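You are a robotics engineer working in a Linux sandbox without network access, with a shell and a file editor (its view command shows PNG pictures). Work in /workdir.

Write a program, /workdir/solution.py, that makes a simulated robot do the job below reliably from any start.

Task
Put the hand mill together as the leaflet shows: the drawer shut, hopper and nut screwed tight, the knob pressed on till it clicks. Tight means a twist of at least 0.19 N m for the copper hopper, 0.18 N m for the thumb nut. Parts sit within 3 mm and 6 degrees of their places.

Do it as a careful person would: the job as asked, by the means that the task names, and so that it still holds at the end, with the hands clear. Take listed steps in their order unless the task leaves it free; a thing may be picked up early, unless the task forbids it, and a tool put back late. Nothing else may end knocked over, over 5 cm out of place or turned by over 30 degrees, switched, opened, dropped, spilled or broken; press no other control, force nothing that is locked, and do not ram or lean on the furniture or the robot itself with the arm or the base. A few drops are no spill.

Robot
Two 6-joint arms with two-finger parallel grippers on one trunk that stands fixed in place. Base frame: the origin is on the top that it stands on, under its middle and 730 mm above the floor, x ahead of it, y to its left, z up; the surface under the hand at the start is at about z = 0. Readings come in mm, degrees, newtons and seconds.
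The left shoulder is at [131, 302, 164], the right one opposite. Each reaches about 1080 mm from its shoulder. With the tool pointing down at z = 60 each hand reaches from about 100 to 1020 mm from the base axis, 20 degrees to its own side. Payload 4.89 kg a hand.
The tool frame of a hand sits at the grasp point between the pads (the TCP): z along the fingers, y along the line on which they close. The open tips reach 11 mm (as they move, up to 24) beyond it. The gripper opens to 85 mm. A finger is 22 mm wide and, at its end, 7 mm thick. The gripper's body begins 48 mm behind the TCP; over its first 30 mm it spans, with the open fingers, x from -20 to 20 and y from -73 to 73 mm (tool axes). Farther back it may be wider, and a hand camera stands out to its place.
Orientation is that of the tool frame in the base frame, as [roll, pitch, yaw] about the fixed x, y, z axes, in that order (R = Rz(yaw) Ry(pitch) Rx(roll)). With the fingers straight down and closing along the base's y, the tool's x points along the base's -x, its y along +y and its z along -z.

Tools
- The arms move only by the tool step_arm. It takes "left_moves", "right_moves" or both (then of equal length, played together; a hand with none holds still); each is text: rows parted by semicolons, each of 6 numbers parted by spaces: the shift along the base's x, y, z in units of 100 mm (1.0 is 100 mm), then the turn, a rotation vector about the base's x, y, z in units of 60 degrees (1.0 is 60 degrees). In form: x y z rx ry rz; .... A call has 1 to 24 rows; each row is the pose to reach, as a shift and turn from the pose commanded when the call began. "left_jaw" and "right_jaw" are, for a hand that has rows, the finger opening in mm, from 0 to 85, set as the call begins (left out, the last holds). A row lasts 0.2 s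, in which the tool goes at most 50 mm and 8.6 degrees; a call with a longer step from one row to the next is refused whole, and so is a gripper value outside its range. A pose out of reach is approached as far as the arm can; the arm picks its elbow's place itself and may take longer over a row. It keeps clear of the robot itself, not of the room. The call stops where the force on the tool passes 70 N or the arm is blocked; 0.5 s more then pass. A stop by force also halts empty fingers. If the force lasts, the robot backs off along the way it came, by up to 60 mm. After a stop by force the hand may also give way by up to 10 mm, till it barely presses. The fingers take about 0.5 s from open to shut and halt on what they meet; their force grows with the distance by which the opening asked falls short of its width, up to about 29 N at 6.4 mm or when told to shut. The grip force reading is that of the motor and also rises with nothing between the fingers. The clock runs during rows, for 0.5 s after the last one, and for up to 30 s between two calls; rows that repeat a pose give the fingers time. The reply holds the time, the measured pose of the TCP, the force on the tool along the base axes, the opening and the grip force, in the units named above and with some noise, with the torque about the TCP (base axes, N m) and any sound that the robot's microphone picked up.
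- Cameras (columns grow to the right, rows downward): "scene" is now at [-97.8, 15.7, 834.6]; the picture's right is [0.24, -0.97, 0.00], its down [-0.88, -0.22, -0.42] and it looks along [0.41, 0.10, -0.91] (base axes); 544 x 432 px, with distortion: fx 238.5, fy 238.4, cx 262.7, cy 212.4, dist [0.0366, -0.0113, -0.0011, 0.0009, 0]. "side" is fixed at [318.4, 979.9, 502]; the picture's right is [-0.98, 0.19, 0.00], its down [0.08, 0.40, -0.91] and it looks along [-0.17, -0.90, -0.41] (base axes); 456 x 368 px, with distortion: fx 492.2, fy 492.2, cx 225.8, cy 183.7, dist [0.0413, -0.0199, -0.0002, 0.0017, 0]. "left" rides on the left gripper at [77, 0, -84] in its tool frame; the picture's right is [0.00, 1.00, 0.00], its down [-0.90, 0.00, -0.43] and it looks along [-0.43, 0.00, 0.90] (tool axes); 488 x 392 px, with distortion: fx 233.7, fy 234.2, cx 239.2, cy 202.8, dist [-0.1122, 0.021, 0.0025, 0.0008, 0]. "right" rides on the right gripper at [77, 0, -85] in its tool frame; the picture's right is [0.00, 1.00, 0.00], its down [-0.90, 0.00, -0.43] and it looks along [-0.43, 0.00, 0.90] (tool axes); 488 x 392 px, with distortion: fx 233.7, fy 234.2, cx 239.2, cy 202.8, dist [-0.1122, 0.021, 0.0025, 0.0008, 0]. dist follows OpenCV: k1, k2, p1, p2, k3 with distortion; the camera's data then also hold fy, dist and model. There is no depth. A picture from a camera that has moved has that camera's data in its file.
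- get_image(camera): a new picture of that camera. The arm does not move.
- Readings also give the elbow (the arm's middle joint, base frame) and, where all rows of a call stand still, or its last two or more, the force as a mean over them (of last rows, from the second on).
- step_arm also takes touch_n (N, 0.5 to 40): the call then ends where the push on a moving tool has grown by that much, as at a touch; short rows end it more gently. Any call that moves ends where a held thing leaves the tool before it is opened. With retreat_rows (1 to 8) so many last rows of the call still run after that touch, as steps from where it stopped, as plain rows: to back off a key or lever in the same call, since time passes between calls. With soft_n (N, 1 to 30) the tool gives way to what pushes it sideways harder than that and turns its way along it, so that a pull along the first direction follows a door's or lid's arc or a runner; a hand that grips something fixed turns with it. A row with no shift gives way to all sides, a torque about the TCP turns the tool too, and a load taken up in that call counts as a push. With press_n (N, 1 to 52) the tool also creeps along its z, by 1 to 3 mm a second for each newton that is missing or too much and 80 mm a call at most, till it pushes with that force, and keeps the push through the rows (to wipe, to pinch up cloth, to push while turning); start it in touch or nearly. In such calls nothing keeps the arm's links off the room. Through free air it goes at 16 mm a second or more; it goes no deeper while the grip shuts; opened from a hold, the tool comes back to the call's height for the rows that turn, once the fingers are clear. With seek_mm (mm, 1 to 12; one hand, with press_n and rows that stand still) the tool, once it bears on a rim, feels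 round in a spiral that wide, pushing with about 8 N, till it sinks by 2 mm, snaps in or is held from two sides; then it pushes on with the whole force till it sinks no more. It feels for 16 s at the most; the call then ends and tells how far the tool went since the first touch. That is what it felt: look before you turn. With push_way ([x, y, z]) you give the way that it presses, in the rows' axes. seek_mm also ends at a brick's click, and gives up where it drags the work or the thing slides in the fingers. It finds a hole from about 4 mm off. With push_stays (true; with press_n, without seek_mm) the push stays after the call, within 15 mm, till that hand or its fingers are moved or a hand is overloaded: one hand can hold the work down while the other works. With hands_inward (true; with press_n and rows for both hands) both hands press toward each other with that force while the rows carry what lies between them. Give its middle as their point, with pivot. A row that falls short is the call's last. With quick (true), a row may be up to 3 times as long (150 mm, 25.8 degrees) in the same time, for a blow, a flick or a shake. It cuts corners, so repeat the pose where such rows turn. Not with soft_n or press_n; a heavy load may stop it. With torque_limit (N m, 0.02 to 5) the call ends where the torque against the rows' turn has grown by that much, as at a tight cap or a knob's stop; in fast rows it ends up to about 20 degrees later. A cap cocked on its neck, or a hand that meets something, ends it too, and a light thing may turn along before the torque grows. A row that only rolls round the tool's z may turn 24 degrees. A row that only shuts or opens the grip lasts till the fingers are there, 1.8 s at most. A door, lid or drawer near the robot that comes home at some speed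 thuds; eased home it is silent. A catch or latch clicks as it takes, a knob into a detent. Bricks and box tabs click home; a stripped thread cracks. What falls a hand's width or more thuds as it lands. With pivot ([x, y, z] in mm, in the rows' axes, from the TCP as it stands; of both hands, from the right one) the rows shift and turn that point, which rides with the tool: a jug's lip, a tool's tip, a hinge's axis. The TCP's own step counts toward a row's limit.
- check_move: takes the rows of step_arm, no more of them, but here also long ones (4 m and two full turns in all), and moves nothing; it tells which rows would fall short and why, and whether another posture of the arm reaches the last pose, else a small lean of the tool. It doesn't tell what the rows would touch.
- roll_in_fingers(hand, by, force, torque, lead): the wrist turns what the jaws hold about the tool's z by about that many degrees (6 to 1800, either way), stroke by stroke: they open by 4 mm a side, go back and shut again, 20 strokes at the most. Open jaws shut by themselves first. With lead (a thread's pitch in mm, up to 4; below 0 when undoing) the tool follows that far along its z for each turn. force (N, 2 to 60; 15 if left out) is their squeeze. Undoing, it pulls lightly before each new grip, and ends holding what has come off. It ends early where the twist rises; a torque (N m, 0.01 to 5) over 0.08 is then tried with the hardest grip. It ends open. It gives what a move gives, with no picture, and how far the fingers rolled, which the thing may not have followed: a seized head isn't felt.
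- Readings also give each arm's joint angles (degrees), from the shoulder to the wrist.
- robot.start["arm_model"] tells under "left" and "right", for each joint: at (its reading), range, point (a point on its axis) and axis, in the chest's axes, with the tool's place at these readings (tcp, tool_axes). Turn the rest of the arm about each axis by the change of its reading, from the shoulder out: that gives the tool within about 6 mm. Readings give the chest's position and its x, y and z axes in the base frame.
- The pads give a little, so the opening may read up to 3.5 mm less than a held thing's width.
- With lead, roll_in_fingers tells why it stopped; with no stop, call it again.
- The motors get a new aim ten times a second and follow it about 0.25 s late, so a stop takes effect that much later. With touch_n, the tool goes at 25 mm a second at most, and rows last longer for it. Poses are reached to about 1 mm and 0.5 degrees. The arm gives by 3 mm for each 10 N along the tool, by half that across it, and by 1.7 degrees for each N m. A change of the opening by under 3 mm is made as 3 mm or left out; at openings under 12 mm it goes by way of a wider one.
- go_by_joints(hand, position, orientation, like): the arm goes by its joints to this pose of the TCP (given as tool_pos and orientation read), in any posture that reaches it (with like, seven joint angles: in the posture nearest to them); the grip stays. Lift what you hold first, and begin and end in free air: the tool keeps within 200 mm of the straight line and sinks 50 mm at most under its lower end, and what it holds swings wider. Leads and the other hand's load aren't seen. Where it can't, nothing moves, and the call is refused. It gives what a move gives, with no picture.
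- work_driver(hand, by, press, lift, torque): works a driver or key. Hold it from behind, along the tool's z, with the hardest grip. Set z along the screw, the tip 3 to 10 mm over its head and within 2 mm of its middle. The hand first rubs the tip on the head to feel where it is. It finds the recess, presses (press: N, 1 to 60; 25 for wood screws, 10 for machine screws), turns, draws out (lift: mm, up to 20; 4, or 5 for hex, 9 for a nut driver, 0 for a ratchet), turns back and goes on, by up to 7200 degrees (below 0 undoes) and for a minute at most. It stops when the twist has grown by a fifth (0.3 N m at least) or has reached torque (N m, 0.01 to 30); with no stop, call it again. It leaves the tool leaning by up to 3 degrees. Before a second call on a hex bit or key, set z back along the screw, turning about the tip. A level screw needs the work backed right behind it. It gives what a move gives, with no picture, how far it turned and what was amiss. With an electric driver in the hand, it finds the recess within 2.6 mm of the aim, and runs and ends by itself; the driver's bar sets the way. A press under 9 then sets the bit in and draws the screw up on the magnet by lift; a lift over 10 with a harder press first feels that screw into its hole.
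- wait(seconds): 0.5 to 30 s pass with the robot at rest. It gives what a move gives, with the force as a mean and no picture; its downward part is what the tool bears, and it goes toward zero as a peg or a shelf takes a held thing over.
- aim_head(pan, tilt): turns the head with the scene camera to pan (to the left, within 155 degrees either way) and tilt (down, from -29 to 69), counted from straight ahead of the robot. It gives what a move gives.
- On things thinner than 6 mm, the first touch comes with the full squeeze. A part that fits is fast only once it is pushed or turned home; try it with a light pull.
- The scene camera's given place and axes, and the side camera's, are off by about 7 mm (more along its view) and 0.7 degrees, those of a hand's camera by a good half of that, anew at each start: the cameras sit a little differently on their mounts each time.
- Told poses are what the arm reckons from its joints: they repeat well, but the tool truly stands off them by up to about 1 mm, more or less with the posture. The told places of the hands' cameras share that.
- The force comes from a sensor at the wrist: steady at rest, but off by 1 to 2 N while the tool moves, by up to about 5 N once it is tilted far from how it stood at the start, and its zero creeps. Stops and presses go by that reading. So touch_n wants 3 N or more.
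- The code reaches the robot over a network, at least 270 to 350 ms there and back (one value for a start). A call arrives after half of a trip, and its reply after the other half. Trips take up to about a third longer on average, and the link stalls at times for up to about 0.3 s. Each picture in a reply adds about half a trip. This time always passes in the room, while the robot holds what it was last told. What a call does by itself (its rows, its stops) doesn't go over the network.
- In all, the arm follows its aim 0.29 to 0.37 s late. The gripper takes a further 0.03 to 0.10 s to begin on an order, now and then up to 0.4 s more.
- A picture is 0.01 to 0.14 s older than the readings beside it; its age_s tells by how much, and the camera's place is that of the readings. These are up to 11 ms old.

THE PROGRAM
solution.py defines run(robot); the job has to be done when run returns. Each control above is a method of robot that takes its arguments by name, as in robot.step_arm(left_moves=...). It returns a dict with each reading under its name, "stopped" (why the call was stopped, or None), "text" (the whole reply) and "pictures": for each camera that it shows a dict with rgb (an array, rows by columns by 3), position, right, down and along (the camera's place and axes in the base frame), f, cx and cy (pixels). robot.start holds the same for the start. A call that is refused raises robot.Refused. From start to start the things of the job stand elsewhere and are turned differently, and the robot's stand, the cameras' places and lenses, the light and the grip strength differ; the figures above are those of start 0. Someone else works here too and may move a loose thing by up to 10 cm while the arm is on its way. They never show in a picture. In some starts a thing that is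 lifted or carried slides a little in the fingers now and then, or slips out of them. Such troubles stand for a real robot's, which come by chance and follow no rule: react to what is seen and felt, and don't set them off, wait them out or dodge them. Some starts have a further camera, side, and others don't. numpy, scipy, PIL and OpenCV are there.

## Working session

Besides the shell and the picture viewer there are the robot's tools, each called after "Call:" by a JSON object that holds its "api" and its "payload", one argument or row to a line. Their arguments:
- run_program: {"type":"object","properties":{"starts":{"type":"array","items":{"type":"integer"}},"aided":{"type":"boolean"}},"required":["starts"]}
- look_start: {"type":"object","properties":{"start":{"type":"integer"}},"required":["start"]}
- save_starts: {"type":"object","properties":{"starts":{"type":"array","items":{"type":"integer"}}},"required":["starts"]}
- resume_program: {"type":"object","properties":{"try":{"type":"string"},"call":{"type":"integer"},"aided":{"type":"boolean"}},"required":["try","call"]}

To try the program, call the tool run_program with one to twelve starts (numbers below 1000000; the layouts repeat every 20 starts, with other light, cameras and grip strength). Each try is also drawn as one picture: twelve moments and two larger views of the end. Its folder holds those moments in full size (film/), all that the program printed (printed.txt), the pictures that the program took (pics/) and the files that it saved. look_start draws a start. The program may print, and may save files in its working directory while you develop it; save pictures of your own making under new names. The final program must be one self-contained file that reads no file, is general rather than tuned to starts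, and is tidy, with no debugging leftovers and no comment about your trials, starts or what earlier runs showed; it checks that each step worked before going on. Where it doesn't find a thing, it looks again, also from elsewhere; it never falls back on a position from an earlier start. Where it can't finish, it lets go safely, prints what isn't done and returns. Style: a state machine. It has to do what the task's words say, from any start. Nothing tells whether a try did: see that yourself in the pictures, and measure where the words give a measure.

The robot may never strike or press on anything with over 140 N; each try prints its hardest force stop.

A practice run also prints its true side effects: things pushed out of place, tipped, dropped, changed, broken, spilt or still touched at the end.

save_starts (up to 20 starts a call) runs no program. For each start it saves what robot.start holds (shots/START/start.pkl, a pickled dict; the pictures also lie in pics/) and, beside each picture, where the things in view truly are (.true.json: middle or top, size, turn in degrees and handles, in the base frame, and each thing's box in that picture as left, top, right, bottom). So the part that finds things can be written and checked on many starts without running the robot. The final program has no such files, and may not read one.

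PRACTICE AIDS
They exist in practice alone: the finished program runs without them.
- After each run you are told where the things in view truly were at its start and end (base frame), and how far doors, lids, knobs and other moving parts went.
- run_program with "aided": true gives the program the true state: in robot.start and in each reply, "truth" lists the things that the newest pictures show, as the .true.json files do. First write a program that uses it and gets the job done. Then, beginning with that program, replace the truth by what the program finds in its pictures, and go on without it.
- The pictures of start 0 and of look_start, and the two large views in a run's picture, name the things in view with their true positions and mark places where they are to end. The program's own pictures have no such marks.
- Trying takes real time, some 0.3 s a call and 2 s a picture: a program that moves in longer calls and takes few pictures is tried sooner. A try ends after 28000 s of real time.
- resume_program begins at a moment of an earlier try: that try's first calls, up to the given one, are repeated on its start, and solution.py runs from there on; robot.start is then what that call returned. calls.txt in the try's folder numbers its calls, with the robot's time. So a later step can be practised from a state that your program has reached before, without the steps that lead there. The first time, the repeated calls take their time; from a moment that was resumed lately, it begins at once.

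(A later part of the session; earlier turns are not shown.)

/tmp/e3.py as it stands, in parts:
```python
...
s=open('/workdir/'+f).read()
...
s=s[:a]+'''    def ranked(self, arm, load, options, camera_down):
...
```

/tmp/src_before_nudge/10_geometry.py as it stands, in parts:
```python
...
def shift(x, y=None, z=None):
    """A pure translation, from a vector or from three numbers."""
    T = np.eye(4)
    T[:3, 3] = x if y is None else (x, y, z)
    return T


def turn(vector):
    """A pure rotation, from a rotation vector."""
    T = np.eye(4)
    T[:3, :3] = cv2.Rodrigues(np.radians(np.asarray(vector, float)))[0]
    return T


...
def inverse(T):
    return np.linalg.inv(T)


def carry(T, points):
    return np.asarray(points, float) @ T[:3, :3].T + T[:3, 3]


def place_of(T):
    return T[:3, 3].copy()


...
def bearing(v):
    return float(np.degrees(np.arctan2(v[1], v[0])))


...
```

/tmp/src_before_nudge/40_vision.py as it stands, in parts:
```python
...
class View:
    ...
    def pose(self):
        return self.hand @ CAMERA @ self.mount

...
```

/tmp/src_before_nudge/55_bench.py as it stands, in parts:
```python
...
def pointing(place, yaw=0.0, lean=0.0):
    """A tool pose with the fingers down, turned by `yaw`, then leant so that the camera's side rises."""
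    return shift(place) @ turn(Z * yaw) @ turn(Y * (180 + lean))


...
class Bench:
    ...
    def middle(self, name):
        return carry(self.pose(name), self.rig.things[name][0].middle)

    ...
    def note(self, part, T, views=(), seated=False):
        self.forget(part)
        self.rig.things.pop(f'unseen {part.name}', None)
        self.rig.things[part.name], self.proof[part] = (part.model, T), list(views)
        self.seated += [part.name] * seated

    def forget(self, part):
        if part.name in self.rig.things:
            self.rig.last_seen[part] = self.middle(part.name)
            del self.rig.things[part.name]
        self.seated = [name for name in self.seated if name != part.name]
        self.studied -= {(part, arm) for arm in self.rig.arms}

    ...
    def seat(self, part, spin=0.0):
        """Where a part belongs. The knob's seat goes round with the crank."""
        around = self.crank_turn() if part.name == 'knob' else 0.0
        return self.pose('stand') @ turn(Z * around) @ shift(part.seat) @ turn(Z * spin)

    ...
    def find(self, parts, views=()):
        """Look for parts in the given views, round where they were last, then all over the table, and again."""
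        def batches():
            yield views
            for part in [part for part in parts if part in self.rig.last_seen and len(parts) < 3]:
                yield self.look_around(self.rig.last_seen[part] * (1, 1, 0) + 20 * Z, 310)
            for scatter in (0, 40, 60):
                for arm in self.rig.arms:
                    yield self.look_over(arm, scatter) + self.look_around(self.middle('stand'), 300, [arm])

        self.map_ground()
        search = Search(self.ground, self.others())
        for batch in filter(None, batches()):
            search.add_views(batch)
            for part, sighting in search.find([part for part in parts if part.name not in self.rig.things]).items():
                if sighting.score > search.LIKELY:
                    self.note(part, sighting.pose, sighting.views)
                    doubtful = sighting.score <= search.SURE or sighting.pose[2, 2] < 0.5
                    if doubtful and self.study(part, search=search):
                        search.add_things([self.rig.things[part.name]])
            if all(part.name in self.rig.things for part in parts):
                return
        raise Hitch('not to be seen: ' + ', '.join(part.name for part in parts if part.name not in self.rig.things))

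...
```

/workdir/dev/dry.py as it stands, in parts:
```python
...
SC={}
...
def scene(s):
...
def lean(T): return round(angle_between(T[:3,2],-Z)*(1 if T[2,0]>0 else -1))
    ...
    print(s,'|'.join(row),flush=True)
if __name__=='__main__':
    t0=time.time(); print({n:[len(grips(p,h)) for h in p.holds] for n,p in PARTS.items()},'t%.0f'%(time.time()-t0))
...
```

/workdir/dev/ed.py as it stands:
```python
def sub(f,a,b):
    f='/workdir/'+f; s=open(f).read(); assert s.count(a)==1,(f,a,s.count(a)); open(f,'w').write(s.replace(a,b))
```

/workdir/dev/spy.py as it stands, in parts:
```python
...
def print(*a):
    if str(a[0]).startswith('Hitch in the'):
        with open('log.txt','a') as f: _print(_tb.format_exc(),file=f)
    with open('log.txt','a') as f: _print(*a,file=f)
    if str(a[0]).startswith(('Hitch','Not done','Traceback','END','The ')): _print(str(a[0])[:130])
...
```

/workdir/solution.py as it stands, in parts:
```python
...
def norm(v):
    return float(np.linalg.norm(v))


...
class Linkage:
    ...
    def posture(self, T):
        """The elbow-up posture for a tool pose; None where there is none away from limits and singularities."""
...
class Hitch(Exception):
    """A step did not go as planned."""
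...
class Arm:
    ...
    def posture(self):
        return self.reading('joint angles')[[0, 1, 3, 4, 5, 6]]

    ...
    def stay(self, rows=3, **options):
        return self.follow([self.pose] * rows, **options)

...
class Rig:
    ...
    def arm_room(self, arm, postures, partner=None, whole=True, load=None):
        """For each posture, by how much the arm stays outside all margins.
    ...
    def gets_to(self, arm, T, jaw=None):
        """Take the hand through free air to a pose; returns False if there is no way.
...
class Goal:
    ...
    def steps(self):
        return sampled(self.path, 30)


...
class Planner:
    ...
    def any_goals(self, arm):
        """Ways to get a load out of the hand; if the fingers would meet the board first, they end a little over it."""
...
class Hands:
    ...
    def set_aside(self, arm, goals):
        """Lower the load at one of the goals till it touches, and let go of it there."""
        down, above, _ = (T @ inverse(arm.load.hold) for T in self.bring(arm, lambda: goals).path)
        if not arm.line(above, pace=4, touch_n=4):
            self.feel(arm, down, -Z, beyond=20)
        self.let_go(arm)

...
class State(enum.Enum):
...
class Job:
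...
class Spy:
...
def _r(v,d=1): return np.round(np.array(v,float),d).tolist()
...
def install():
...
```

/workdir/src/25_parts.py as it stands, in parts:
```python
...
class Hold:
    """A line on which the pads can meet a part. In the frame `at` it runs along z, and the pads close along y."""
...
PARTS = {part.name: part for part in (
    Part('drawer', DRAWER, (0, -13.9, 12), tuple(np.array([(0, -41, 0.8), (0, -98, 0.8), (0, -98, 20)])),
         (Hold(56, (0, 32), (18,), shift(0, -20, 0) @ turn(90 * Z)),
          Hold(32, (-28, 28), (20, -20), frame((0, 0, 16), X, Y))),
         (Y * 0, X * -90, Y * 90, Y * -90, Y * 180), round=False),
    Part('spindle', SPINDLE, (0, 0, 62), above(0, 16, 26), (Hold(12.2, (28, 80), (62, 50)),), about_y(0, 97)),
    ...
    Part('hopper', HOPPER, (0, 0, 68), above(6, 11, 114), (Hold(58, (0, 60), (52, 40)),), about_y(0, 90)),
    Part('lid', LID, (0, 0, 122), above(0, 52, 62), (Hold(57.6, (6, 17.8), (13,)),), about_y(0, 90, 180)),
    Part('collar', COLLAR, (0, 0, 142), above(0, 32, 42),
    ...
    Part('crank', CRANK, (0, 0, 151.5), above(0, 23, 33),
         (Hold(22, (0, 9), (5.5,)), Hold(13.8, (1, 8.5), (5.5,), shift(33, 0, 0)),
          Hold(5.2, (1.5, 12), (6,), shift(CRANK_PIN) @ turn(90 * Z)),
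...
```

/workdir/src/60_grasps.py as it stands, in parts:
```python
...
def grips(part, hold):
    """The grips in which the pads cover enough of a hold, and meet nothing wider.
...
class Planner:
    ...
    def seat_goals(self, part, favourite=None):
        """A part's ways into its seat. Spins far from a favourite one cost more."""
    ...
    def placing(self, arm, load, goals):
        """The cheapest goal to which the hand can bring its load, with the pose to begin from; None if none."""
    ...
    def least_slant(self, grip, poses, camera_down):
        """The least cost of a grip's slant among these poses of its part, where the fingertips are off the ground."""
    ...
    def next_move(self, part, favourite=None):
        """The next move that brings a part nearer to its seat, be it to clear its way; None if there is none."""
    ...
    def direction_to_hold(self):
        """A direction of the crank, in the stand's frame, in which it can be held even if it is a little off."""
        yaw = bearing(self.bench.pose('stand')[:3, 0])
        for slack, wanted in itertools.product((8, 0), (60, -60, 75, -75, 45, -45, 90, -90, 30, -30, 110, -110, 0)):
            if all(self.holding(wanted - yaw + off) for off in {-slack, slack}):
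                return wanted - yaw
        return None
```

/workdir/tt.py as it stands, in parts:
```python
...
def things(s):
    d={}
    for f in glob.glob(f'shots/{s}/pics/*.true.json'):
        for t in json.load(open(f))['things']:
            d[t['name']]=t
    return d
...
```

```bash
cd /workdir/dev; cat > rests.py <<'E'
# each part in each rest at a roomy place
from dry import *
def trial(name,rest,yaw=30,xy=(40,220),key='start3',level=12):
    job=scene(key); rig,b,pl=job.rig,job.bench,job.planner
    names=list(PARTS); p=PARTS[name]
    for n in names[:names.index(name)]: b.note(PARTS[n],b.seat(PARTS[n],0 if n!='crank' or name!='nut' else 90),seated=True)
    for n in names[names.index(name):]: b.forget(PARTS[n])
    T=shift(carry(b.pose('board'),(*xy,0)))@turn(Z*yaw)@turn(rest)@shift(-p.model.middle); T=shift(0,0,level-carry(T,p.model.hull)[:,2].min())@T
    b.note(p,T); row=[f'{name} {rest.round()}']; fav=pl.direction_to_hold() if name=='crank' else None; t0=time.time()
    for k in range(4):
        tk=pl.next_move(p,fav)
        if tk is None: row.append('NONE'); break
        q=tk.load.part; b.forget(q)
        goal,clear=pl.placing(tk.arm,tk.load,tk.aside or pl.seat_goals(q,fav))
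        b.note(q,goal.path[0] if tk.aside else b.seat(q,goal.spin),seated=not tk.aside)
        row.append('%s%s %s %d>%d w%.0f'%(q.name[:3],'(aside up %s)'%goal.path[0][2,:3].round(1) if tk.aside else '',tk.arm.name[0],lean(tk.pose),lean(goal.path[0]@inverse(tk.load.hold)),tk.load.width))
        if not tk.aside: break
    else: row.append('FAILED')
    print('|'.join(row),'t%.0f'%(time.time()-t0),flush=True)
if __name__=='__main__':
    for n in sys.argv[1:] or PARTS:
        for rest in PARTS[n].rests[1:]: trial(n,rest)
E
export OMP_NUM_THREADS=1 OPENBLAS_NUM_THREADS=1; (python3 rests.py crank > /tmp/d0.txt 2>&1 & python3 rests.py drawer spindle ring hopper lid collar nut knob brush > /tmp/d1.txt 2>&1; wait); cat /tmp/d0.txt /tmp/d1.txt
```

```text
Traceback (most recent call last):
  File "/workdir/dev/rests.py", line 22, in <module>
    for rest in PARTS[n].rests[1:]: trial(n,rest)
                                    ~~~~~^^^^^^^^
  File "/workdir/dev/rests.py", line 4, in trial
    job=scene(key); rig,b,pl=job.rig,job.bench,job.planner
  File "/workdir/dev/dry.py", line 5, in scene
    job=Job(Fake(9)); rig,b=job.rig,job.bench; d=SC[s]
                                                 ~~^^^
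KeyError: 'start3'
Traceback (most recent call last):
  File "/workdir/dev/rests.py", line 22, in <module>
    for rest in PARTS[n].rests[1:]: trial(n,rest)
                                    ~~~~~^^^^^^^^
  File "/workdir/dev/rests.py", line 4, in trial
    job=scene(key); rig,b,pl=job.rig,job.bench,job.planner
  File "/workdir/dev/dry.py", line 5, in scene
    job=Job(Fake(9)); rig,b=job.rig,job.bench; d=SC[s]
                                                 ~~^^^
KeyError: 'start3'
```

```bash
cd /workdir/dev; export OMP_NUM_THREADS=1 OPENBLAS_NUM_THREADS=1; python3 -c "
from dry import *
print({k:(place_of(v['board'])[:2].round().tolist(),round(bearing(v['stand'][:3,0]))) for k,v in SC.items()})"; sed -i "s/key='start3'/key='start9'/" rests.py;  (python3 rests.py crank > /tmp/d0.txt 2>&1 & python3 rests.py drawer spindle ring hopper lid collar nut knob brush > /tmp/d1.txt 2>&1; wait); cat /tmp/d0.txt /tmp/d1.txt
```

```text
{'start1': ([350.0, -50.0], -90), 'start14': ([250.0, -49.0], -90), 'start20': ([296.0, 102.0], -91), 'start21': ([349.0, -51.0], -90), 'start22': ([349.0, -47.0], -90), 'start23': ([300.0, 100.0], -90), 'start24': ([344.0, 7.0], -90), 'start25': ([250.0, -50.0], -90), 'start26': ([351.0, 50.0], -90), 'start27': ([250.0, 53.0], -91), 'start28': ([297.0, 11.0], -15), 'start30': ([351.0, -49.0], -172), 'start39': ([350.0, 0.0], -177), 'start38': ([299.0, -99.0], -90), 'start37': ([345.0, -12.0], -7), 'start36': ([350.0, 90.0], -96), 'start33': ([301.0, -50.0], -90), 'start31': ([351.0, 101.0], -90), 'start29': ([299.0, 51.0], -90), 'start15': ([250.0, 50.0], 104), 'start12': ([295.0, -23.0], -90)}
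Traceback (most recent call last):
  File "/workdir/dev/rests.py", line 22, in <module>
    for rest in PARTS[n].rests[1:]: trial(n,rest)
                                    ~~~~~^^^^^^^^
  File "/workdir/dev/rests.py", line 4, in trial
    job=scene(key); rig,b,pl=job.rig,job.bench,job.planner
  File "/workdir/dev/dry.py", line 5, in scene
    job=Job(Fake(9)); rig,b=job.rig,job.bench; d=SC[s]
                                                 ~~^^^
KeyError: 'start9'
Traceback (most recent call last):
  File "/workdir/dev/rests.py", line 22, in <module>
    for rest in PARTS[n].rests[1:]: trial(n,rest)
                                    ~~~~~^^^^^^^^
  File "/workdir/dev/rests.py", line 4, in trial
    job=scene(key); rig,b,pl=job.rig,job.bench,job.planner
  File "/workdir/dev/dry.py", line 5, in scene
    job=Job(Fake(9)); rig,b=job.rig,job.bench; d=SC[s]
                                                 ~~^^^
KeyError: 'start9'
```

```bash
cd /workdir/dev; export OMP_NUM_THREADS=1 OPENBLAS_NUM_THREADS=1; sed -i "s/key='start9'/key='start29'/" rests.py;  (python3 rests.py crank > /tmp/d0.txt 2>&1 & python3 rests.py drawer spindle ring hopper lid collar nut knob brush > /tmp/d1.txt 2>&1; wait); cat /tmp/d0.txt /tmp/d1.txt
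```

```text
crank [ -0. -90.  -0.]|cra(aside up [1. 0. 0.]) l 0>0 w14|cra(aside up [1. 0. 0.]) l 0>0 w14|cra(aside up [1. 0. 0.]) l 0>0 w14|cra(aside up [1. 0. 0.]) l 0>0 w14|FAILED t53
crank [90.  0.  0.]|cra(aside up [1. 0. 0.]) l 60>-30 w9|cra(aside up [1. 0. 0.]) l 0>0 w14|cra(aside up [1. 0. 0.]) l 0>0 w14|cra(aside up [1. 0. 0.]) l 0>0 w14|FAILED t46
crank [-90.  -0.  -0.]|cra(aside up [1. 0. 0.]) l -40>50 w9|cra(aside up [1. 0. 0.]) l 0>0 w14|cra(aside up [1. 0. 0.]) l 0>0 w14|cra(aside up [1. 0. 0.]) l 0>0 w14|FAILED t46
crank [  0. 188.   0.]|cra(aside up [1. 0. 0.]) l -22>60 w14|cra(aside up [1. 0. 0.]) l 0>0 w14|cra(aside up [1. 0. 0.]) l 0>0 w14|cra(aside up [1. 0. 0.]) l 0>0 w14|FAILED t46
drawer [-90.  -0.  -0.]|dra(aside up [ 0. -1.  0.]) l 0>0 w32|dra l -60>30 w56 t4
drawer [ 0. 90.  0.]|dra(aside up [ 0. -1.  0.]) l -50>40 w32|dra l -60>30 w56 t1
drawer [ -0. -90.  -0.]|dra(aside up [ 0. -1.  0.]) l -40>50 w32|dra l -60>30 w56 t1
drawer [  0. 180.   0.]|dra(aside up [ 0. -1.  0.]) l -30>60 w56|dra l -60>30 w56 t1
spindle [ 0. 97.  0.]|spi l -37>60 w12 t1
ring [ 0. 90.  0.]|rin l -30>60 w45 t3
hopper [ 0. 90.  0.]|hop l -40>50 w58 t1
lid [ 0. 90.  0.]|lid l -50>40 w58 t1
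lid [  0. 180.   0.]|NONE t0
collar [ 0. 90.  0.]|col l -40>50 w32 t1
nut [ 0. 90.  0.]|nut l -30>60 w26 t1
nut [  0. 180.   0.]|nut(aside up [-1.  0.  0.]) l 60>-30 w26|nut l -30>60 w26 t1
knob [ 0. 81.  0.]|kno l -31>50 w28 t1
knob [  0. 180.   0.]|kno(aside up [1.  0.  0.2]) l -40>59 w28|kno l -25>60 w28 t2
brush [ 0. 88.  0.]|bru l -28>60 w14 t1
```

```bash
cd /workdir/dev; export OMP_NUM_THREADS=1 OPENBLAS_NUM_THREADS=1; cat > /tmp/a.py <<'E'
from dry import *
job=scene('start29'); rig,b,pl=job.rig,job.bench,job.planner
def lay(p,rest):
    T=shift(carry(b.pose('board'),(40,220,0)))@turn(rest)@shift(-p.model.middle); return shift(0,0,12-carry(T,p.model.hull)[:,2].min())@T
for name,ra,rb in (('crank',Y*-90,Y*0),('lid',Y*180,Y*90)):
  p=PARTS[name]; A,B=lay(p,ra),lay(p,rb)
  for hold in p.holds:
    gs=grips(p,hold); out={}
    for g in gs:
        spins=range(0,360,90) if p.round else [0]
        a=pl.least_slant(g,np.array([A@turn(Z*s) for s in spins]),1); c=pl.least_slant(g,np.array([B@turn(Z*s) for s in spins]),1)
        l=round(np.degrees(np.arctan2(-g.pose[0,2],-g.pose[2,2])))
        out.setdefault(l,[0,0,0,0]); out[l][0]+=1; out[l][1]+=np.isfinite(a); out[l][2]+=np.isfinite(c); out[l][3]+=np.isfinite(a+c)
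    print(name,hold.width,{k:list(map(int,v)) for k,v in sorted(out.items()) if v[1] or v[2]})
E
python3 - < /tmp/a.py
```

```text
crank 22 {-20: [24, 0, 2, 0], -10: [24, 0, 6, 0], 0: [6, 0, 2, 0], 10: [24, 0, 6, 0], 20: [24, 0, 2, 0], 30: [24, 8, 0, 0], 40: [24, 8, 0, 0], 50: [24, 8, 0, 0], 60: [16, 4, 0, 0], 110: [10, 6, 0, 0], 120: [24, 12, 0, 0], 130: [24, 8, 0, 0], 140: [24, 8, 0, 0], 150: [24, 8, 0, 0]}
crank 13.8 {-20: [24, 0, 2, 0], -10: [24, 0, 6, 0], 0: [8, 0, 4, 0], 10: [24, 0, 6, 0], 20: [24, 0, 2, 0], 30: [24, 24, 0, 0], 40: [24, 24, 0, 0], 50: [24, 24, 0, 0], 60: [24, 24, 0, 0], 70: [24, 24, 0, 0], 80: [24, 24, 0, 0], 90: [8, 8, 0, 0], 100: [24, 24, 0, 0], 110: [24, 24, 0, 0], 120: [24, 24, 0, 0], 130: [24, 24, 0, 0], 140: [24, 24, 0, 0], 150: [24, 24, 0, 0]}
crank 5.2 {0: [36, 0, 32, 0]}
crank 9 {90: [593, 136, 0, 0]}
lid 57.6 {-180: [4, 1, 0, 0], -170: [12, 1, 0, 0], -150: [12, 0, 12, 0], -140: [12, 0, 12, 0], -130: [12, 0, 12, 0], -120: [12, 0, 12, 0], -110: [12, 0, 12, 0], -100: [12, 0, 12, 0], -90: [4, 0, 4, 0], -80: [12, 0, 12, 0], -70: [12, 0, 12, 0], -60: [12, 0, 12, 0], -50: [12, 0, 12, 0], -40: [12, 0, 12, 0], -30: [12, 0, 12, 0], 30: [12, 0, 12, 0], 40: [12, 0, 12, 0], 50: [12, 0, 12, 0], 60: [12, 0, 12, 0], 70: [12, 0, 12, 0], 80: [12, 0, 12, 0], 90: [4, 0, 4, 0], 100: [12, 0, 12, 0], 110: [12, 0, 12, 0], 120: [12, 0, 12, 0], 130: [12, 0, 12, 0], 140: [12, 0, 12, 0], 150: [12, 0, 12, 0], 170: [12, 1, 0, 0]}
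```

```bash
cd /workdir/dev; export OMP_NUM_THREADS=1 OPENBLAS_NUM_THREADS=1; python3 - <<'E'
from ed import sub
sub('src/25_parts.py','Hold(13.8, (1, 8.5), (5.5,), shift(33, 0, 0))','Hold(13.8, (1, 8.5), (6.5,), shift(33, 0, 0))')
sub('src/25_parts.py','(Hold(57.6, (6, 17.8), (13,)),)','(Hold(57.6, (6, 17.8), (13, 10)),)')
E
(python3 rests.py crank > /tmp/d0.txt 2>&1 & python3 rests.py lid > /tmp/d1.txt 2>&1; wait); cat /tmp/d0.txt /tmp/d1.txt
```

```text
crank [ -0. -90.  -0.]|cra(aside up [0. 0. 1.]) l -30>60 w14|cra l 0>0 w22 t4
crank [90.  0.  0.]|cra(aside up [1. 0. 0.]) l 60>-30 w9|cra(aside up [0. 0. 1.]) r -40>50 w14|cra r 0>0 w22 t11
crank [-90.  -0.  -0.]|cra(aside up [1. 0. 0.]) l -40>50 w9|cra(aside up [0. 0. 1.]) l -50>40 w14|cra l 0>0 w22 t12
crank [  0. 188.   0.]|cra(aside up [1. 0. 0.]) l -22>60 w14|cra(aside up [1. 0. 0.]) l 0>0 w14|cra(aside up [0. 0. 1.]) r -30>60 w14|cra r 0>0 w22 t24
lid [ 0. 90.  0.]|lid l -50>40 w58 t1
lid [  0. 180.   0.]|lid(aside up [1. 0. 0.]) l -40>50 w58|lid l -52>40 w58 t2
```

```bash
cd /workdir/dev; python3 - <<'E'
from ed import sub
sub('src/55_bench.py','sighting.pose[2, 2] < 0.5','sighting.pose[2, 2] < 0.9')
E
cat > stress.py <<'E'
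# ---- practice harness: lets parts fall on purpose, to try the recovery ----
def _stress_set_in(s,arm,favourite=None):
    rig,b,part=s.rig,s.bench,arm.load.part; job=JOB
    if job.left==0:
        print('RECOVERED',part.name); s.set_aside(arm,s.planner.any_goals(arm)); job.steps.pop(0); job.tries=job.hitches=s.planner.whim=rig.leeway=0; job.left=DROPS(job); job.taking=None
        raise Hitch('next part')
    if job.dropped==part.name: print('RECOVERED',part.name)
    job.left-=1; job.dropped=part.name; job.tries=job.hitches=s.planner.whim=rig.leeway=0; rng=job.rng
    for k in range(400):
        if part.name in('nut','knob','collar'): place=(rng.uniform(150,215),rng.uniform(-330,330) if rng.random()<.7 else -20,rng.uniform(60,130)); lean_=rng.uniform(-45,-10); yaw=rng.uniform(-30,30)
        else: place=(rng.uniform(-40,100),rng.uniform(-260,260),rng.uniform(110,200)); lean_=rng.uniform(-60,60); yaw=rng.uniform(-90,90)
        T=pointing(carry(b.pose('board'),place),yaw,lean_)@turn(X*rng.uniform(-30,30)*(part.name in('crank','lid','drawer')))
        q=arm.linkage.posture(T)
        below=[n for n in rig.things if n in PARTS or n=='stand' if norm((b.middle(n)-place_of(T))[:2])<rig.things[n][0].radius+45]
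        if q is not None and not below and rig.arm_room(arm,q)[0]>0 and rig.gets_to(arm,T): break
    load,arm.load=arm.load,None; rig.last_seen[part]=place_of(arm.pose); arm.stay(4,jaw=85); print('DROPPED',part.name,_r(place_of(arm.pose)))
    raise Hitch(f'dropped the {part.name}')
DROPS=lambda job: 2 if job.steps and job.steps[0][1]=='crank' else 1
def run(robot):
    global SPY,JOB
    SPY=Spy(robot); install(); Hands.set_in=_stress_set_in
    job=JOB=Job(SPY); job.rng=rng=np.random.default_rng(int(abs(robot.start['left_tool_pos'][0]*1000+robot.start['right_tool_pos'][1]*77+robot.start['pictures']['left']['rgb'].sum()%9973)))
    names=['crank',str(rng.choice(['lid','lid','drawer'])),str(rng.choice(['nut','knob','knob','collar']))]; rng.shuffle(names)
    job.steps=[(State.SURVEY,None)]+[(State.CHECK,n) for n in names]; job.left=2 if names[0]=='crank' else 1; job.dropped=None; job.PATIENCE=12; job.see_in_mill=lambda *a: False
    try: job.run()
    except SystemExit: pass
    except Exception: print(_tb.format_exc())
    print(f'END #{SPY.n} t {SPY.t:.0f} cpu {_tm.process_time():.0f}')
E
cd ..; EXTRA=dev/stress.py ./go; tail -5 solution.py; python3 -c "
import ast;ast.parse(open('/workdir/solution.py').read())"; cat dev/build.py
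```

```text
    job.steps=[(State.SURVEY,None)]+[(State.CHECK,n) for n in names]; job.left=2 if names[0]=='crank' else 1; job.dropped=None; job.PATIENCE=12; job.see_in_mill=lambda *a: False
    try: job.run()
    except SystemExit: pass
    except Exception: print(_tb.format_exc())
    print(f'END #{SPY.n} t {SPY.t:.0f} cpu {_tm.process_time():.0f}')
# build.py [extra files]: src/*.py (+ extras) -> solution.py
import glob,sys
parts=[open(f).read().strip('\n') for f in sorted(glob.glob('/workdir/src/*.py'))+sys.argv[1:]]
open('/workdir/solution.py','w').write('\n\n\n'.join(parts)+'\n')
```

```bash
cd /workdir; sed -i 's/; job.see_in_mill=lambda \*a: False/; Job.see_in_mill=lambda *a: False/' dev/stress.py; EXTRA=dev/stress.py ./go
```

```text
(no output)
```

Call:
{"api": "run_program", "payload": {
  "starts": [9,3,7],
  "aided": true
}}

```text
start 9: the program ran to its end; ended at 421 s after 188 calls; force stops 0; side effects: none; picture: runs/051_start9/film.png
truly, at the start (base frame, mm): hand mill stand middle [300.0, 50.0, 50.0], turned -90.0 degrees; spice drawer middle [252.0, 200.0, 30.0], turned -90.0 degrees; cone spindle middle [238.0, 336.0, 67.0], turned -23.0 degrees; grinding ring middle [385.0, 334.0, 24.0], turned 123.0 degrees; hopper lid middle [359.0, -137.0, 21.0], turned -24.0 degrees; setting collar middle [187.0, -239.0, 17.0], turned -16.0 degrees; mill crank middle [295.0, -123.0, 23.0], turned -90.0 degrees; mill brush middle [240.0, -218.0, 51.0], turned -90.0 degrees; copper hopper middle [380.0, 200.0, 42.0], turned -90.0 degrees; thumb nut middle [272.0, -259.0, 21.0], turned 142.0 degrees; crank knob middle [173.0, -61.0, 28.0], turned -4.0 degrees; lunch jar leaflet middle [577.0, 270.0, 133.0], turned -90.0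 degrees; hand mill leaflet middle [557.0, -235.0, 133.0], turned -92.0 degrees; blue board middle [300.0, 50.0, 6.0], turned -90.0 degrees
truly, at the end (base frame, mm): hand mill stand middle [300.0, 50.0, 50.0], turned -90.0 degrees; spice drawer middle [261.0, 189.0, 30.0], turned -9.0 degrees; cone spindle middle [238.0, 336.0, 67.0], turned -23.0 degrees; grinding ring middle [385.0, 334.0, 24.0], turned 123.0 degrees; hopper lid middle [359.0, -137.0, 21.0], turned -24.0 degrees; setting collar middle [299.0, 290.0, 17.0], turned -122.0 degrees; mill crank middle [238.0, -130.0, 23.0], turned -120.0 degrees; mill brush middle [240.0, -218.0, 51.0], turned -90.0 degrees; copper hopper middle [380.0, 200.0, 42.0], turned -90.0 degrees; thumb nut middle [272.0, -259.0, 21.0], turned 142.0 degrees; crank knob middle [173.0, -61.0, 28.0], turned -4.0 degrees; lunch jar leaflet middle [578.0, 270.0, 133.0], turned -90.0 degrees; hand mill leaflet middle [557.0, -235.0, 133.0], turned -92.0 degrees
Hitch: the crank slipped out of the fingers
Hitch: dropped the crank
Hitch: dropped the crank
Hitch: next part
Hitch: dropped the collar
Hitch: next part
Hitch: dropped the drawer
Hitch: there is no place to put the drawer down
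Hitch: there is no place to put the drawer down
Hitch: there is no place to put the drawer down
Hitch: there is no place to put the drawer down
Hitch: there is no place to put the drawer down
Hitch: there is no place to put the drawer down
Hitch: there is no place to put the drawer down
Hitch: there is no place to put the drawer down
Hitch: there is no place to put the drawer down
Hitch: there is no place to put the drawer down
Hitch: there is no place to put the drawer down
Hitch: there is no place to put the drawer down
Not done: put the drawer in
END #188 t 420 cpu 43

start 3: the program ran to its end; ended at 471 s after 202 calls; force stops 0; side effects: none; picture: runs/051_start3/film.png
truly, at the start (base frame, mm): hand mill stand middle [300.0, 100.0, 50.0], turned -90.0 degrees; spice drawer middle [252.0, 250.0, 30.0], turned -90.0 degrees; cone spindle middle [212.0, 405.0, 67.0], turned -31.0 degrees; grinding ring middle [370.0, 394.0, 24.0], turned 69.0 degrees; hopper lid middle [417.0, -46.0, 21.0], turned 152.0 degrees; setting collar middle [163.0, -27.0, 13.0], turned 21.0 degrees; mill crank middle [295.0, -73.0, 23.0], turned -90.0 degrees; mill brush middle [240.0, -168.0, 51.0], turned -90.0 degrees; copper hopper middle [380.0, 250.0, 42.0], turned -90.0 degrees; thumb nut middle [384.0, -129.0, 21.0], turned -158.0 degrees; crank knob middle [280.0, -222.0, 16.0], turned 131.0 degrees; hand mill leaflet middle [575.0, -127.0, 133.0], turned -92.0 degrees; lunch jar leaflet middle [577.0, 320.0, 133.0], turned -90.0 degrees
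truly, at the end (base frame, mm): hand mill stand middle [300.0, 100.0, 50.0], turned -90.0 degrees; spice drawer middle [277.0, 258.0, 30.0], turned -147.0 degrees; cone spindle middle [212.0, 405.0, 67.0], turned -31.0 degrees; grinding ring middle [370.0, 394.0, 24.0], turned 69.0 degrees; hopper lid middle [417.0, -46.0, 21.0], turned 152.0 degrees; setting collar middle [163.0, -27.0, 13.0], turned 21.0 degrees; mill crank middle [219.0, -99.0, 23.0], turned -90.0 degrees; mill brush middle [240.0, -168.0, 51.0], turned -90.0 degrees; copper hopper middle [380.0, 250.0, 42.0], turned -90.0 degrees; thumb nut middle [384.0, -129.0, 21.0], turned -158.0 degrees; crank knob middle [299.0, -97.0, 28.0], turned -137.0 degrees; lunch jar leaflet middle [577.0, 320.0, 133.0], turned -90.0 degrees; hand mill leaflet middle [575.0, -127.0, 133.0], turned -92.0 degrees
Hitch: dropped the crank
Hitch: dropped the crank
Hitch: the crank slipped out of the fingers
Hitch: next part
Hitch: dropped the knob
Hitch: next part
Hitch: dropped the drawer
Hitch: there is no place to put the drawer down
Hitch: there is no place to put the drawer down
Hitch: there is no place to put the drawer down
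Hitch: there is no place to put the drawer down
Hitch: there is no place to put the drawer down
Hitch: there is no place to put the drawer down
Hitch: there is no place to put the drawer down
Hitch: there is no place to put the drawer down
Hitch: there is no place to put the drawer down
Hitch: there is no place to put the drawer down
Hitch: there is no place to put the drawer down
Hitch: there is no place to put the drawer down
Not done: put the drawer in
END #202 t 470 cpu 50

start 7: the program ran to its end; ended at 484 s after 211 calls; force stops 0; side effects: none; picture: runs/051_start7/film.png
truly, at the start (base frame, mm): hand mill stand middle [250.0, 53.0, 50.0], turned -91.0 degrees; spice drawer middle [219.0, 221.0, 30.0], turned 86.0 degrees; cone spindle middle [170.0, 350.0, 67.0], turned 54.0 degrees; grinding ring middle [271.0, 309.0, 24.0], turned -8.0 degrees; hopper lid middle [315.0, -104.0, 21.0], turned -167.0 degrees; setting collar middle [111.0, -128.0, 14.0], turned 62.0 degrees; mill crank middle [241.0, -120.0, 23.0], turned -91.0 degrees; mill brush middle [185.0, -213.0, 51.0], turned -91.0 degrees; copper hopper middle [337.0, 234.0, 42.0], turned -97.0 degrees; thumb nut middle [115.0, -242.0, 21.0], turned 139.0 degrees; crank knob middle [131.0, 62.0, 28.0], turned 24.0 degrees; lunch jar leaflet middle [527.0, 270.0, 133.0], turned -90.0 degrees; hand mill leaflet middle [514.0, -189.0, 133.0], turned -86.0 degrees
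truly, at the end (base frame, mm): hand mill stand middle [250.0, 53.0, 50.0], turned -91.0 degrees; spice drawer middle [219.0, 221.0, 30.0], turned 86.0 degrees; cone spindle middle [170.0, 350.0, 67.0], turned 54.0 degrees; grinding ring middle [271.0, 309.0, 24.0], turned -8.0 degrees; hopper lid middle [326.0, -108.0, 21.0], turned 160.0 degrees; setting collar middle [111.0, -128.0, 14.0], turned 62.0 degrees; mill crank middle [304.0, -207.0, 23.0], turned -150.0 degrees; mill brush middle [185.0, -213.0, 51.0], turned -91.0 degrees; copper hopper middle [337.0, 234.0, 42.0], turned -97.0 degrees; thumb nut middle [166.0, -85.0, 21.0], turned 178.0 degrees; crank knob middle [131.0, 62.0, 28.0], turned 24.0 degrees; lunch jar leaflet middle [527.0, 270.0, 133.0], turned -90.0 degrees; hand mill leaflet middle [514.0, -189.0, 133.0], turned -86.0 degrees
Hitch: dropped the lid
Hitch: the fingers did not close on the lid
Hitch: next part
Hitch: dropped the nut
Hitch: next part
Hitch: dropped the crank
Hitch: dropped the crank
Hitch: next part
Hitch in the reckoning: IndexError('list index out of range')
END #211 t 484 cpu 54
```

```bash
cd /workdir; for s in 9 3 7; do echo "== $s"; grep -v "^\[RECOVER\|^\[SET\|check_move\|step_arm" runs/051_start$s/log.txt | awk '/DROPPED/{p=1} p' | cut -c1-150 | head -75; done
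```

```text
== 9
DROPPED crank [278.4, -133.2, 154.3]
Hitch: dropped the crank
[FIND crank] #73 t 172 cpu 29
    search {'crank': 0.68}
    #80 note crank [278.5, -105.0, 22.5] err [0.5, -0.0, -0.5] tilt 0/0 yaw 0.1 sc 0.68 0.42 0.42
[TAKE crank] #80 t 185 cpu 31
    plan ('crank', 'right', 'lean', 0, 'open', 44, '')
    #82 refit crank True err [0.5, -0.1, -0.5] tilt 0/0 yaw 0.0 sc 0.69
    #89 take True gap 22.1
RECOVERED crank
DROPPED crank [329.8, 286.3, 168.1]
Hitch: dropped the crank
[FIND crank] #91 t 208 cpu 31
    search {'crank': 0.55}
    #99 note crank [301.7, 322.0, 22.5] err [0.7, -0.0, -0.5] tilt 0/0 yaw 0.2 sc 0.34 0.38 0.37
[TAKE crank] #99 t 229 cpu 34
    plan ('crank', 'left', 'lean', 0, 'open', 44, '')
    #101 refit crank True err [0.6, -0.0, -0.5] tilt 0/0 yaw 0.2 sc 0.69
    #108 take True gap 22.1
RECOVERED crank
    #115 load crank moved [0.3, 0.3] err [0.7, 0.8, 0.5] tilt 0/0 yaw -0.1 sc 0.73 0.52 0.69
    bring spin None lean 0 gap 22.1
    #117 feel short 0.3
    #117 note crank [238.7, -128.7, 22.9]
Hitch: next part
[TAKE collar] #119 t 268 cpu 35
    plan ('collar', 'right', 'lean', 10, 'open', 53.8, '')
    #122 refit collar True err [-0.5, -0.0, -0.1] tilt 0/0 sc 0.77
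    #129 take True gap 31.5
DROPPED collar [470.4, 192.6, 95.9]
Hitch: dropped the collar
[FIND collar] #131 t 296 cpu 37
    search {'collar': 0.58}
    #138 note collar [449.4, 185.7, 4.9] err [0.4, -0.3, -0.1] tilt 0/180 sc 0.59 0.58
[TAKE collar] #138 t 316 cpu 38
    plan ('collar', 'left', 'lean', 0, 'open', 39.8, '')
    #140 refit collar True err [0.4, -0.2, -0.1] tilt 0/180 sc 0.71
    #147 take True gap 32.0
RECOVERED collar
    #153 load collar moved [0.2, 0.1] err [0.5, 0.5, 0.4] tilt 0/180 sc 0.10 0.10 0.80
    bring spin None lean 0 gap 32.0
    #155 feel short -0.1
    #155 note collar [298.7, 290.5, 16.8]
Hitch: next part
[TAKE drawer] #157 t 349 cpu 38
    plan ('drawer', 'left', 'lean', 0, 'open', 78, '')
    #159 refit drawer True err [0.7, 0.5, -0.7] tilt 0/0 yaw -0.0 sc 0.80
    #166 take True gap 55.9
DROPPED drawer [277.1, 224.9, 181.9]
Hitch: dropped the drawer
[FIND drawer] #168 t 369 cpu 40
    search {'drawer': 0.69}
    #175 note drawer [261.0, 189.0, 29.4] err [-0.0, 1.0, -0.6] tilt 0/0 yaw -0.3 sc 0.69 0.47 0.47
[TAKE drawer] #175 t 387 cpu 42
    plan ('drawer', 'left', 'lean', 0, 'open', 78, '')
    #177 refit drawer True err [-0.0, 1.2, -0.6] tilt 0/0 yaw -0.3 sc 0.69
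    #182 take True gap 55.9
RECOVERED drawer
Hitch: there is no place to put the drawer down
Hitch: there is no place to put the drawer down
Hitch: there is no place to put the drawer down
Hitch: there is no place to put the drawer down
Hitch: there is no place to put the drawer down
Hitch: there is no place to put the drawer down
Hitch: there is no place to put the drawer down
Hitch: there is no place to put the drawer down
Hitch: there is no place to put the drawer down
Hitch: there is no place to put the drawer down
Hitch: there is no place to put the drawer down
Hitch: there is no place to put the drawer down
[LEAVE drawer] #182 t 402 cpu 43
    #184 feel short 37.8
    #184 note drawer [260.9, 189.9, 29.7]
Not done: put the drawer in
END #188 t 420 cpu 43
== 3
DROPPED crank [326.3, -104.7, 184.2]
Hitch: dropped the crank
[FIND crank] #65 t 171 cpu 30
    search {'crank': 0.56}
    #72 note crank [300.8, -102.0, 22.5] err [0.8, 1.0, -0.5] tilt 0/0 yaw 0.3 sc 0.56 0.34 0.36
[TAKE crank] #72 t 187 cpu 32
    plan ('crank', 'right', 'lean', 0, 'open', 44, '')
    #74 refit crank True err [0.8, 0.5, -0.5] tilt 0/0 yaw -0.0 sc 0.67
    #81 take True gap 22.0
RECOVERED crank
DROPPED crank [311.1, -95.7, 178.0]
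Hitch: dropped the crank
[FIND crank] #83 t 213 cpu 33
    search {'crank': 0.58}
    #90 note crank [323.4, -124.0, 22.5] err [0.4, 1.0, -0.5] tilt 0/0 yaw 0.5 sc 0.58 0.39 0.38
[TAKE crank] #90 t 227 cpu 35
    plan ('crank', 'right', 'lean', 0, 'open', 44, '')
    #93 refit crank True err [-0.2, 0.4, -0.5] tilt 0/0 yaw 0.5 sc 0.67
Hitch: the crank slipped out of the fingers
[FIND crank] #101 t 251 cpu 35
    search {'crank': 0.64}
    #107 note crank [320.6, -114.8, 22.5] err [0.6, 1.2, -0.5] tilt 0/0 yaw 0.1 sc 0.64 0.37 0.37
[TAKE crank] #107 t 263 cpu 37
    plan ('crank', 'right', 'lean', 0, 'open', 44, '')
    #109 refit crank True err [0.3, 0.9, -0.5] tilt 0/0 yaw -0.1 sc 0.74
    #116 take True gap 22.0
RECOVERED crank
    #122 load crank moved [1.5, 0.2] err [-0.3, 0.5, -1.4] tilt 0/0 yaw -0.1 sc 0.68 0.56 0.60
    bring spin None lean 0 gap 22.0
    #124 feel short -1.0
    #124 note crank [219.4, -98.0, 21.6]
Hitch: next part
[TAKE knob] #126 t 296 cpu 39
    plan ('knob', 'right', 'lean', 0, 'open', 50, '')
    #128 refit knob True err [0.3, 0.7, -0.4] tilt 0/0 sc 0.73
    #135 take True gap 28.1
DROPPED knob [462.7, 213.3, 104.5]
Hitch: dropped the knob
[FIND knob] #137 t 318 cpu 39
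    search {'knob': 0.48}
    #144 note knob [464.3, 177.2, 13.3] err [0.3, -0.8, 0.3] tilt 81/81 sc 0.53 0.54 0.53
    #151 note knob [464.1, 177.5, 14.5] err [0.1, -0.5, 1.5] tilt 80/81 sc 0.52 0.59 0.52
[TAKE knob] #151 t 359 cpu 43
    plan ('knob', 'left', 'lean', -20, 'open', 50, '')
    #153 refit knob True err [0.2, -0.6, 1.5] tilt 79/81 sc 0.74
    #160 take True gap 27.7
RECOVERED knob
    #166 load knob moved [0.1, 0.2] err [0.8, -1.0, 0.9] tilt 0/2 sc 0.22 0.16 0.66
    bring spin None lean 60 gap 27.7
    #168 feel short 1.9
    #168 note knob [299.7, -98.1, 29.6]
Hitch: next part
[TAKE drawer] #170 t 397 cpu 45
    plan ('drawer', 'left', 'lean', 0, 'open', 78, '')
    #172 refit drawer True err [0.8, -0.2, -0.6] tilt 0/0 yaw 0.0 sc 0.80
    #179 take True gap 55.9
DROPPED drawer [265.7, 268.1, 196.8]
Hitch: dropped the drawer
[FIND drawer] #181 t 421 cpu 46
    search {'drawer': 0.7}
    #187 note drawer [277.0, 257.1, 29.4] err [-0.0, -0.9, -0.6] tilt 0/0 yaw -0.5 sc 0.70 0.52 0.52
[TAKE drawer] #187 t 433 cpu 49
    plan ('drawer', 'left', 'lean', 0, 'open', 78, '')
    #189 refit drawer True err [-0.1, -0.7, -0.6] tilt 0/0 yaw -0.5 sc 0.84
    #196 take True gap 55.9
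RECOVERED drawer
Hitch: there is no place to put the drawer down
Hitch: there is no place to put the drawer down
Hitch: there is no place to put the drawer down
Hitch: there is no place to put the drawer down
Hitch: there is no place to put the drawer down
Hitch: there is no place to put the drawer down
Hitch: there is no place to put the drawer down
Hitch: there is no place to put the drawer down
Hitch: there is no place to put the drawer down
== 7
DROPPED lid [341.5, -145.3, 140.1]
Hitch: dropped the lid
[FIND lid] #64 t 163 cpu 31
    search {'lid': 0.83}
    #70 note lid [318.2, -121.4, 20.8] err [0.2, -0.4, -0.2] tilt 0/0 sc 0.85 0.83
[TAKE lid] #70 t 177 cpu 32
    plan ('lid', 'right', 'lean', 0, 'open', 79.6, '')
    #72 refit lid True err [0.1, -0.5, -0.2] tilt 0/0 sc 0.81
Hitch: the fingers did not close on the lid
[FIND lid] #80 t 196 cpu 32
    search {'lid': 0.8}
    #86 note lid [299.9, -215.9, 20.8] err [-0.1, 0.1, -0.2] tilt 0/0 sc 0.81 0.80
[TAKE lid] #86 t 211 cpu 33
    plan ('lid', 'right', 'lean', 0, 'open', 79.6, '')
    #88 refit lid True err [-0.2, 0.1, -0.2] tilt 0/0 sc 0.85
    #95 take True gap 56.8
RECOVERED lid
    #101 load lid moved [0.7, 1.0] err [-0.6, -0.2, 0.4] tilt 1/0 sc 0.78 0.18 0.78
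    bring spin None lean 0 gap 56.8
    #103 feel short 0.9
    #103 note lid [325.3, -107.8, 21.7]
Hitch: next part
[TAKE nut] #105 t 245 cpu 34
    plan ('nut', 'right', 'lean', -20, 'open', 48, '')
    #107 note nut [115.4, -242.0, 20.2] err [0.4, 0.0, -0.8] tilt 0/0 sc 0.45 0.63 0.62
[TAKE nut] #107 t 252 cpu 39
    plan ('nut', 'right', 'lean', 20, 'open', 48, '')
    #109 refit nut True err [0.3, -0.2, -0.8] tilt 0/0 sc 0.85
    #116 take True gap 26.0
DROPPED nut [407.5, -176.4, 94.6]
Hitch: dropped the nut
[FIND nut] #118 t 279 cpu 44
    search {'nut': 0.83}
    #124 note nut [333.5, -197.7, 20.1] err [0.5, 0.3, -0.9] tilt 0/0 sc 0.85 0.85
[TAKE nut] #124 t 292 cpu 44
    plan ('nut', 'right', 'lean', 0, 'open', 48, '')
    #131 note nut [333.2, -197.7, 20.1] err [0.2, 0.3, -0.9] tilt 0/0 sc 0.63 0.87 0.85
[TAKE nut] #131 t 313 cpu 46
    plan ('nut', 'right', 'lean', 0, 'open', 48, '')
    #133 refit nut True err [0.3, 0.3, -0.9] tilt 0/0 sc 0.79
    #140 take True gap 26.0
RECOVERED nut
    #146 load nut moved [0.2, 0.1] err [-0.4, -0.2, -0.1] tilt 0/0 sc 0.08 0.08 0.56
    bring spin None lean 0 gap 26.0
    #148 feel short 0.3
    #148 note nut [165.8, -85.1, 20.5]
Hitch: next part
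[TAKE crank] #150 t 348 cpu 46
    plan ('crank', 'right', 'lean', 0, 'open', 44, '')
    #153 refit crank True err [0.1, 0.3, -0.5] tilt 0/0 yaw -0.2 sc 0.71
    #160 take True gap 22.0
DROPPED crank [248.2, -114.7, 112.5]
Hitch: dropped the crank
[FIND crank] #162 t 375 cpu 48
    search {'crank': 0.68}
    #168 note crank [256.6, -164.7, 22.5] err [-0.4, 0.3, -0.5] tilt 0/0 yaw -0.2 sc 0.68 0.40 0.41
[TAKE crank] #168 t 387 cpu 50
    plan ('crank', 'right', 'lean', 0, 'open', 44, '')
    #171 refit crank True err [-0.5, 0.2, -0.5] tilt 0/0 yaw -0.2 sc 0.73
    #178 take True gap 22.0
RECOVERED crank
DROPPED crank [230.6, -140.1, 114.3]
Hitch: dropped the crank
[FIND crank] #180 t 416 cpu 51
    search {'crank': 0.65}
    #188 note crank [262.6, -122.5, 22.5] err [-0.4, -0.5, -0.5] tilt 0/0 yaw 0.1 sc 0.65 0.43 0.42
[TAKE crank] #188 t 435 cpu 53
    plan ('crank', 'right', 'lean', 0, 'open', 44, '')
    #191 refit crank True err [-0.1, -0.3, -0.5] tilt 0/0 yaw -0.1 sc 0.77
    #198 take True gap 22.0
RECOVERED crank
    #205 load crank moved [0.2, 0.1] err [-0.1, -0.4, 0.7] tilt 0/0 yaw 0.1 sc 0.78 0.81 0.79
    bring spin None lean 0 gap 22.0
    #207 feel short 0.1
    #207 note crank [303.6, -207.4, 22.8]
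```

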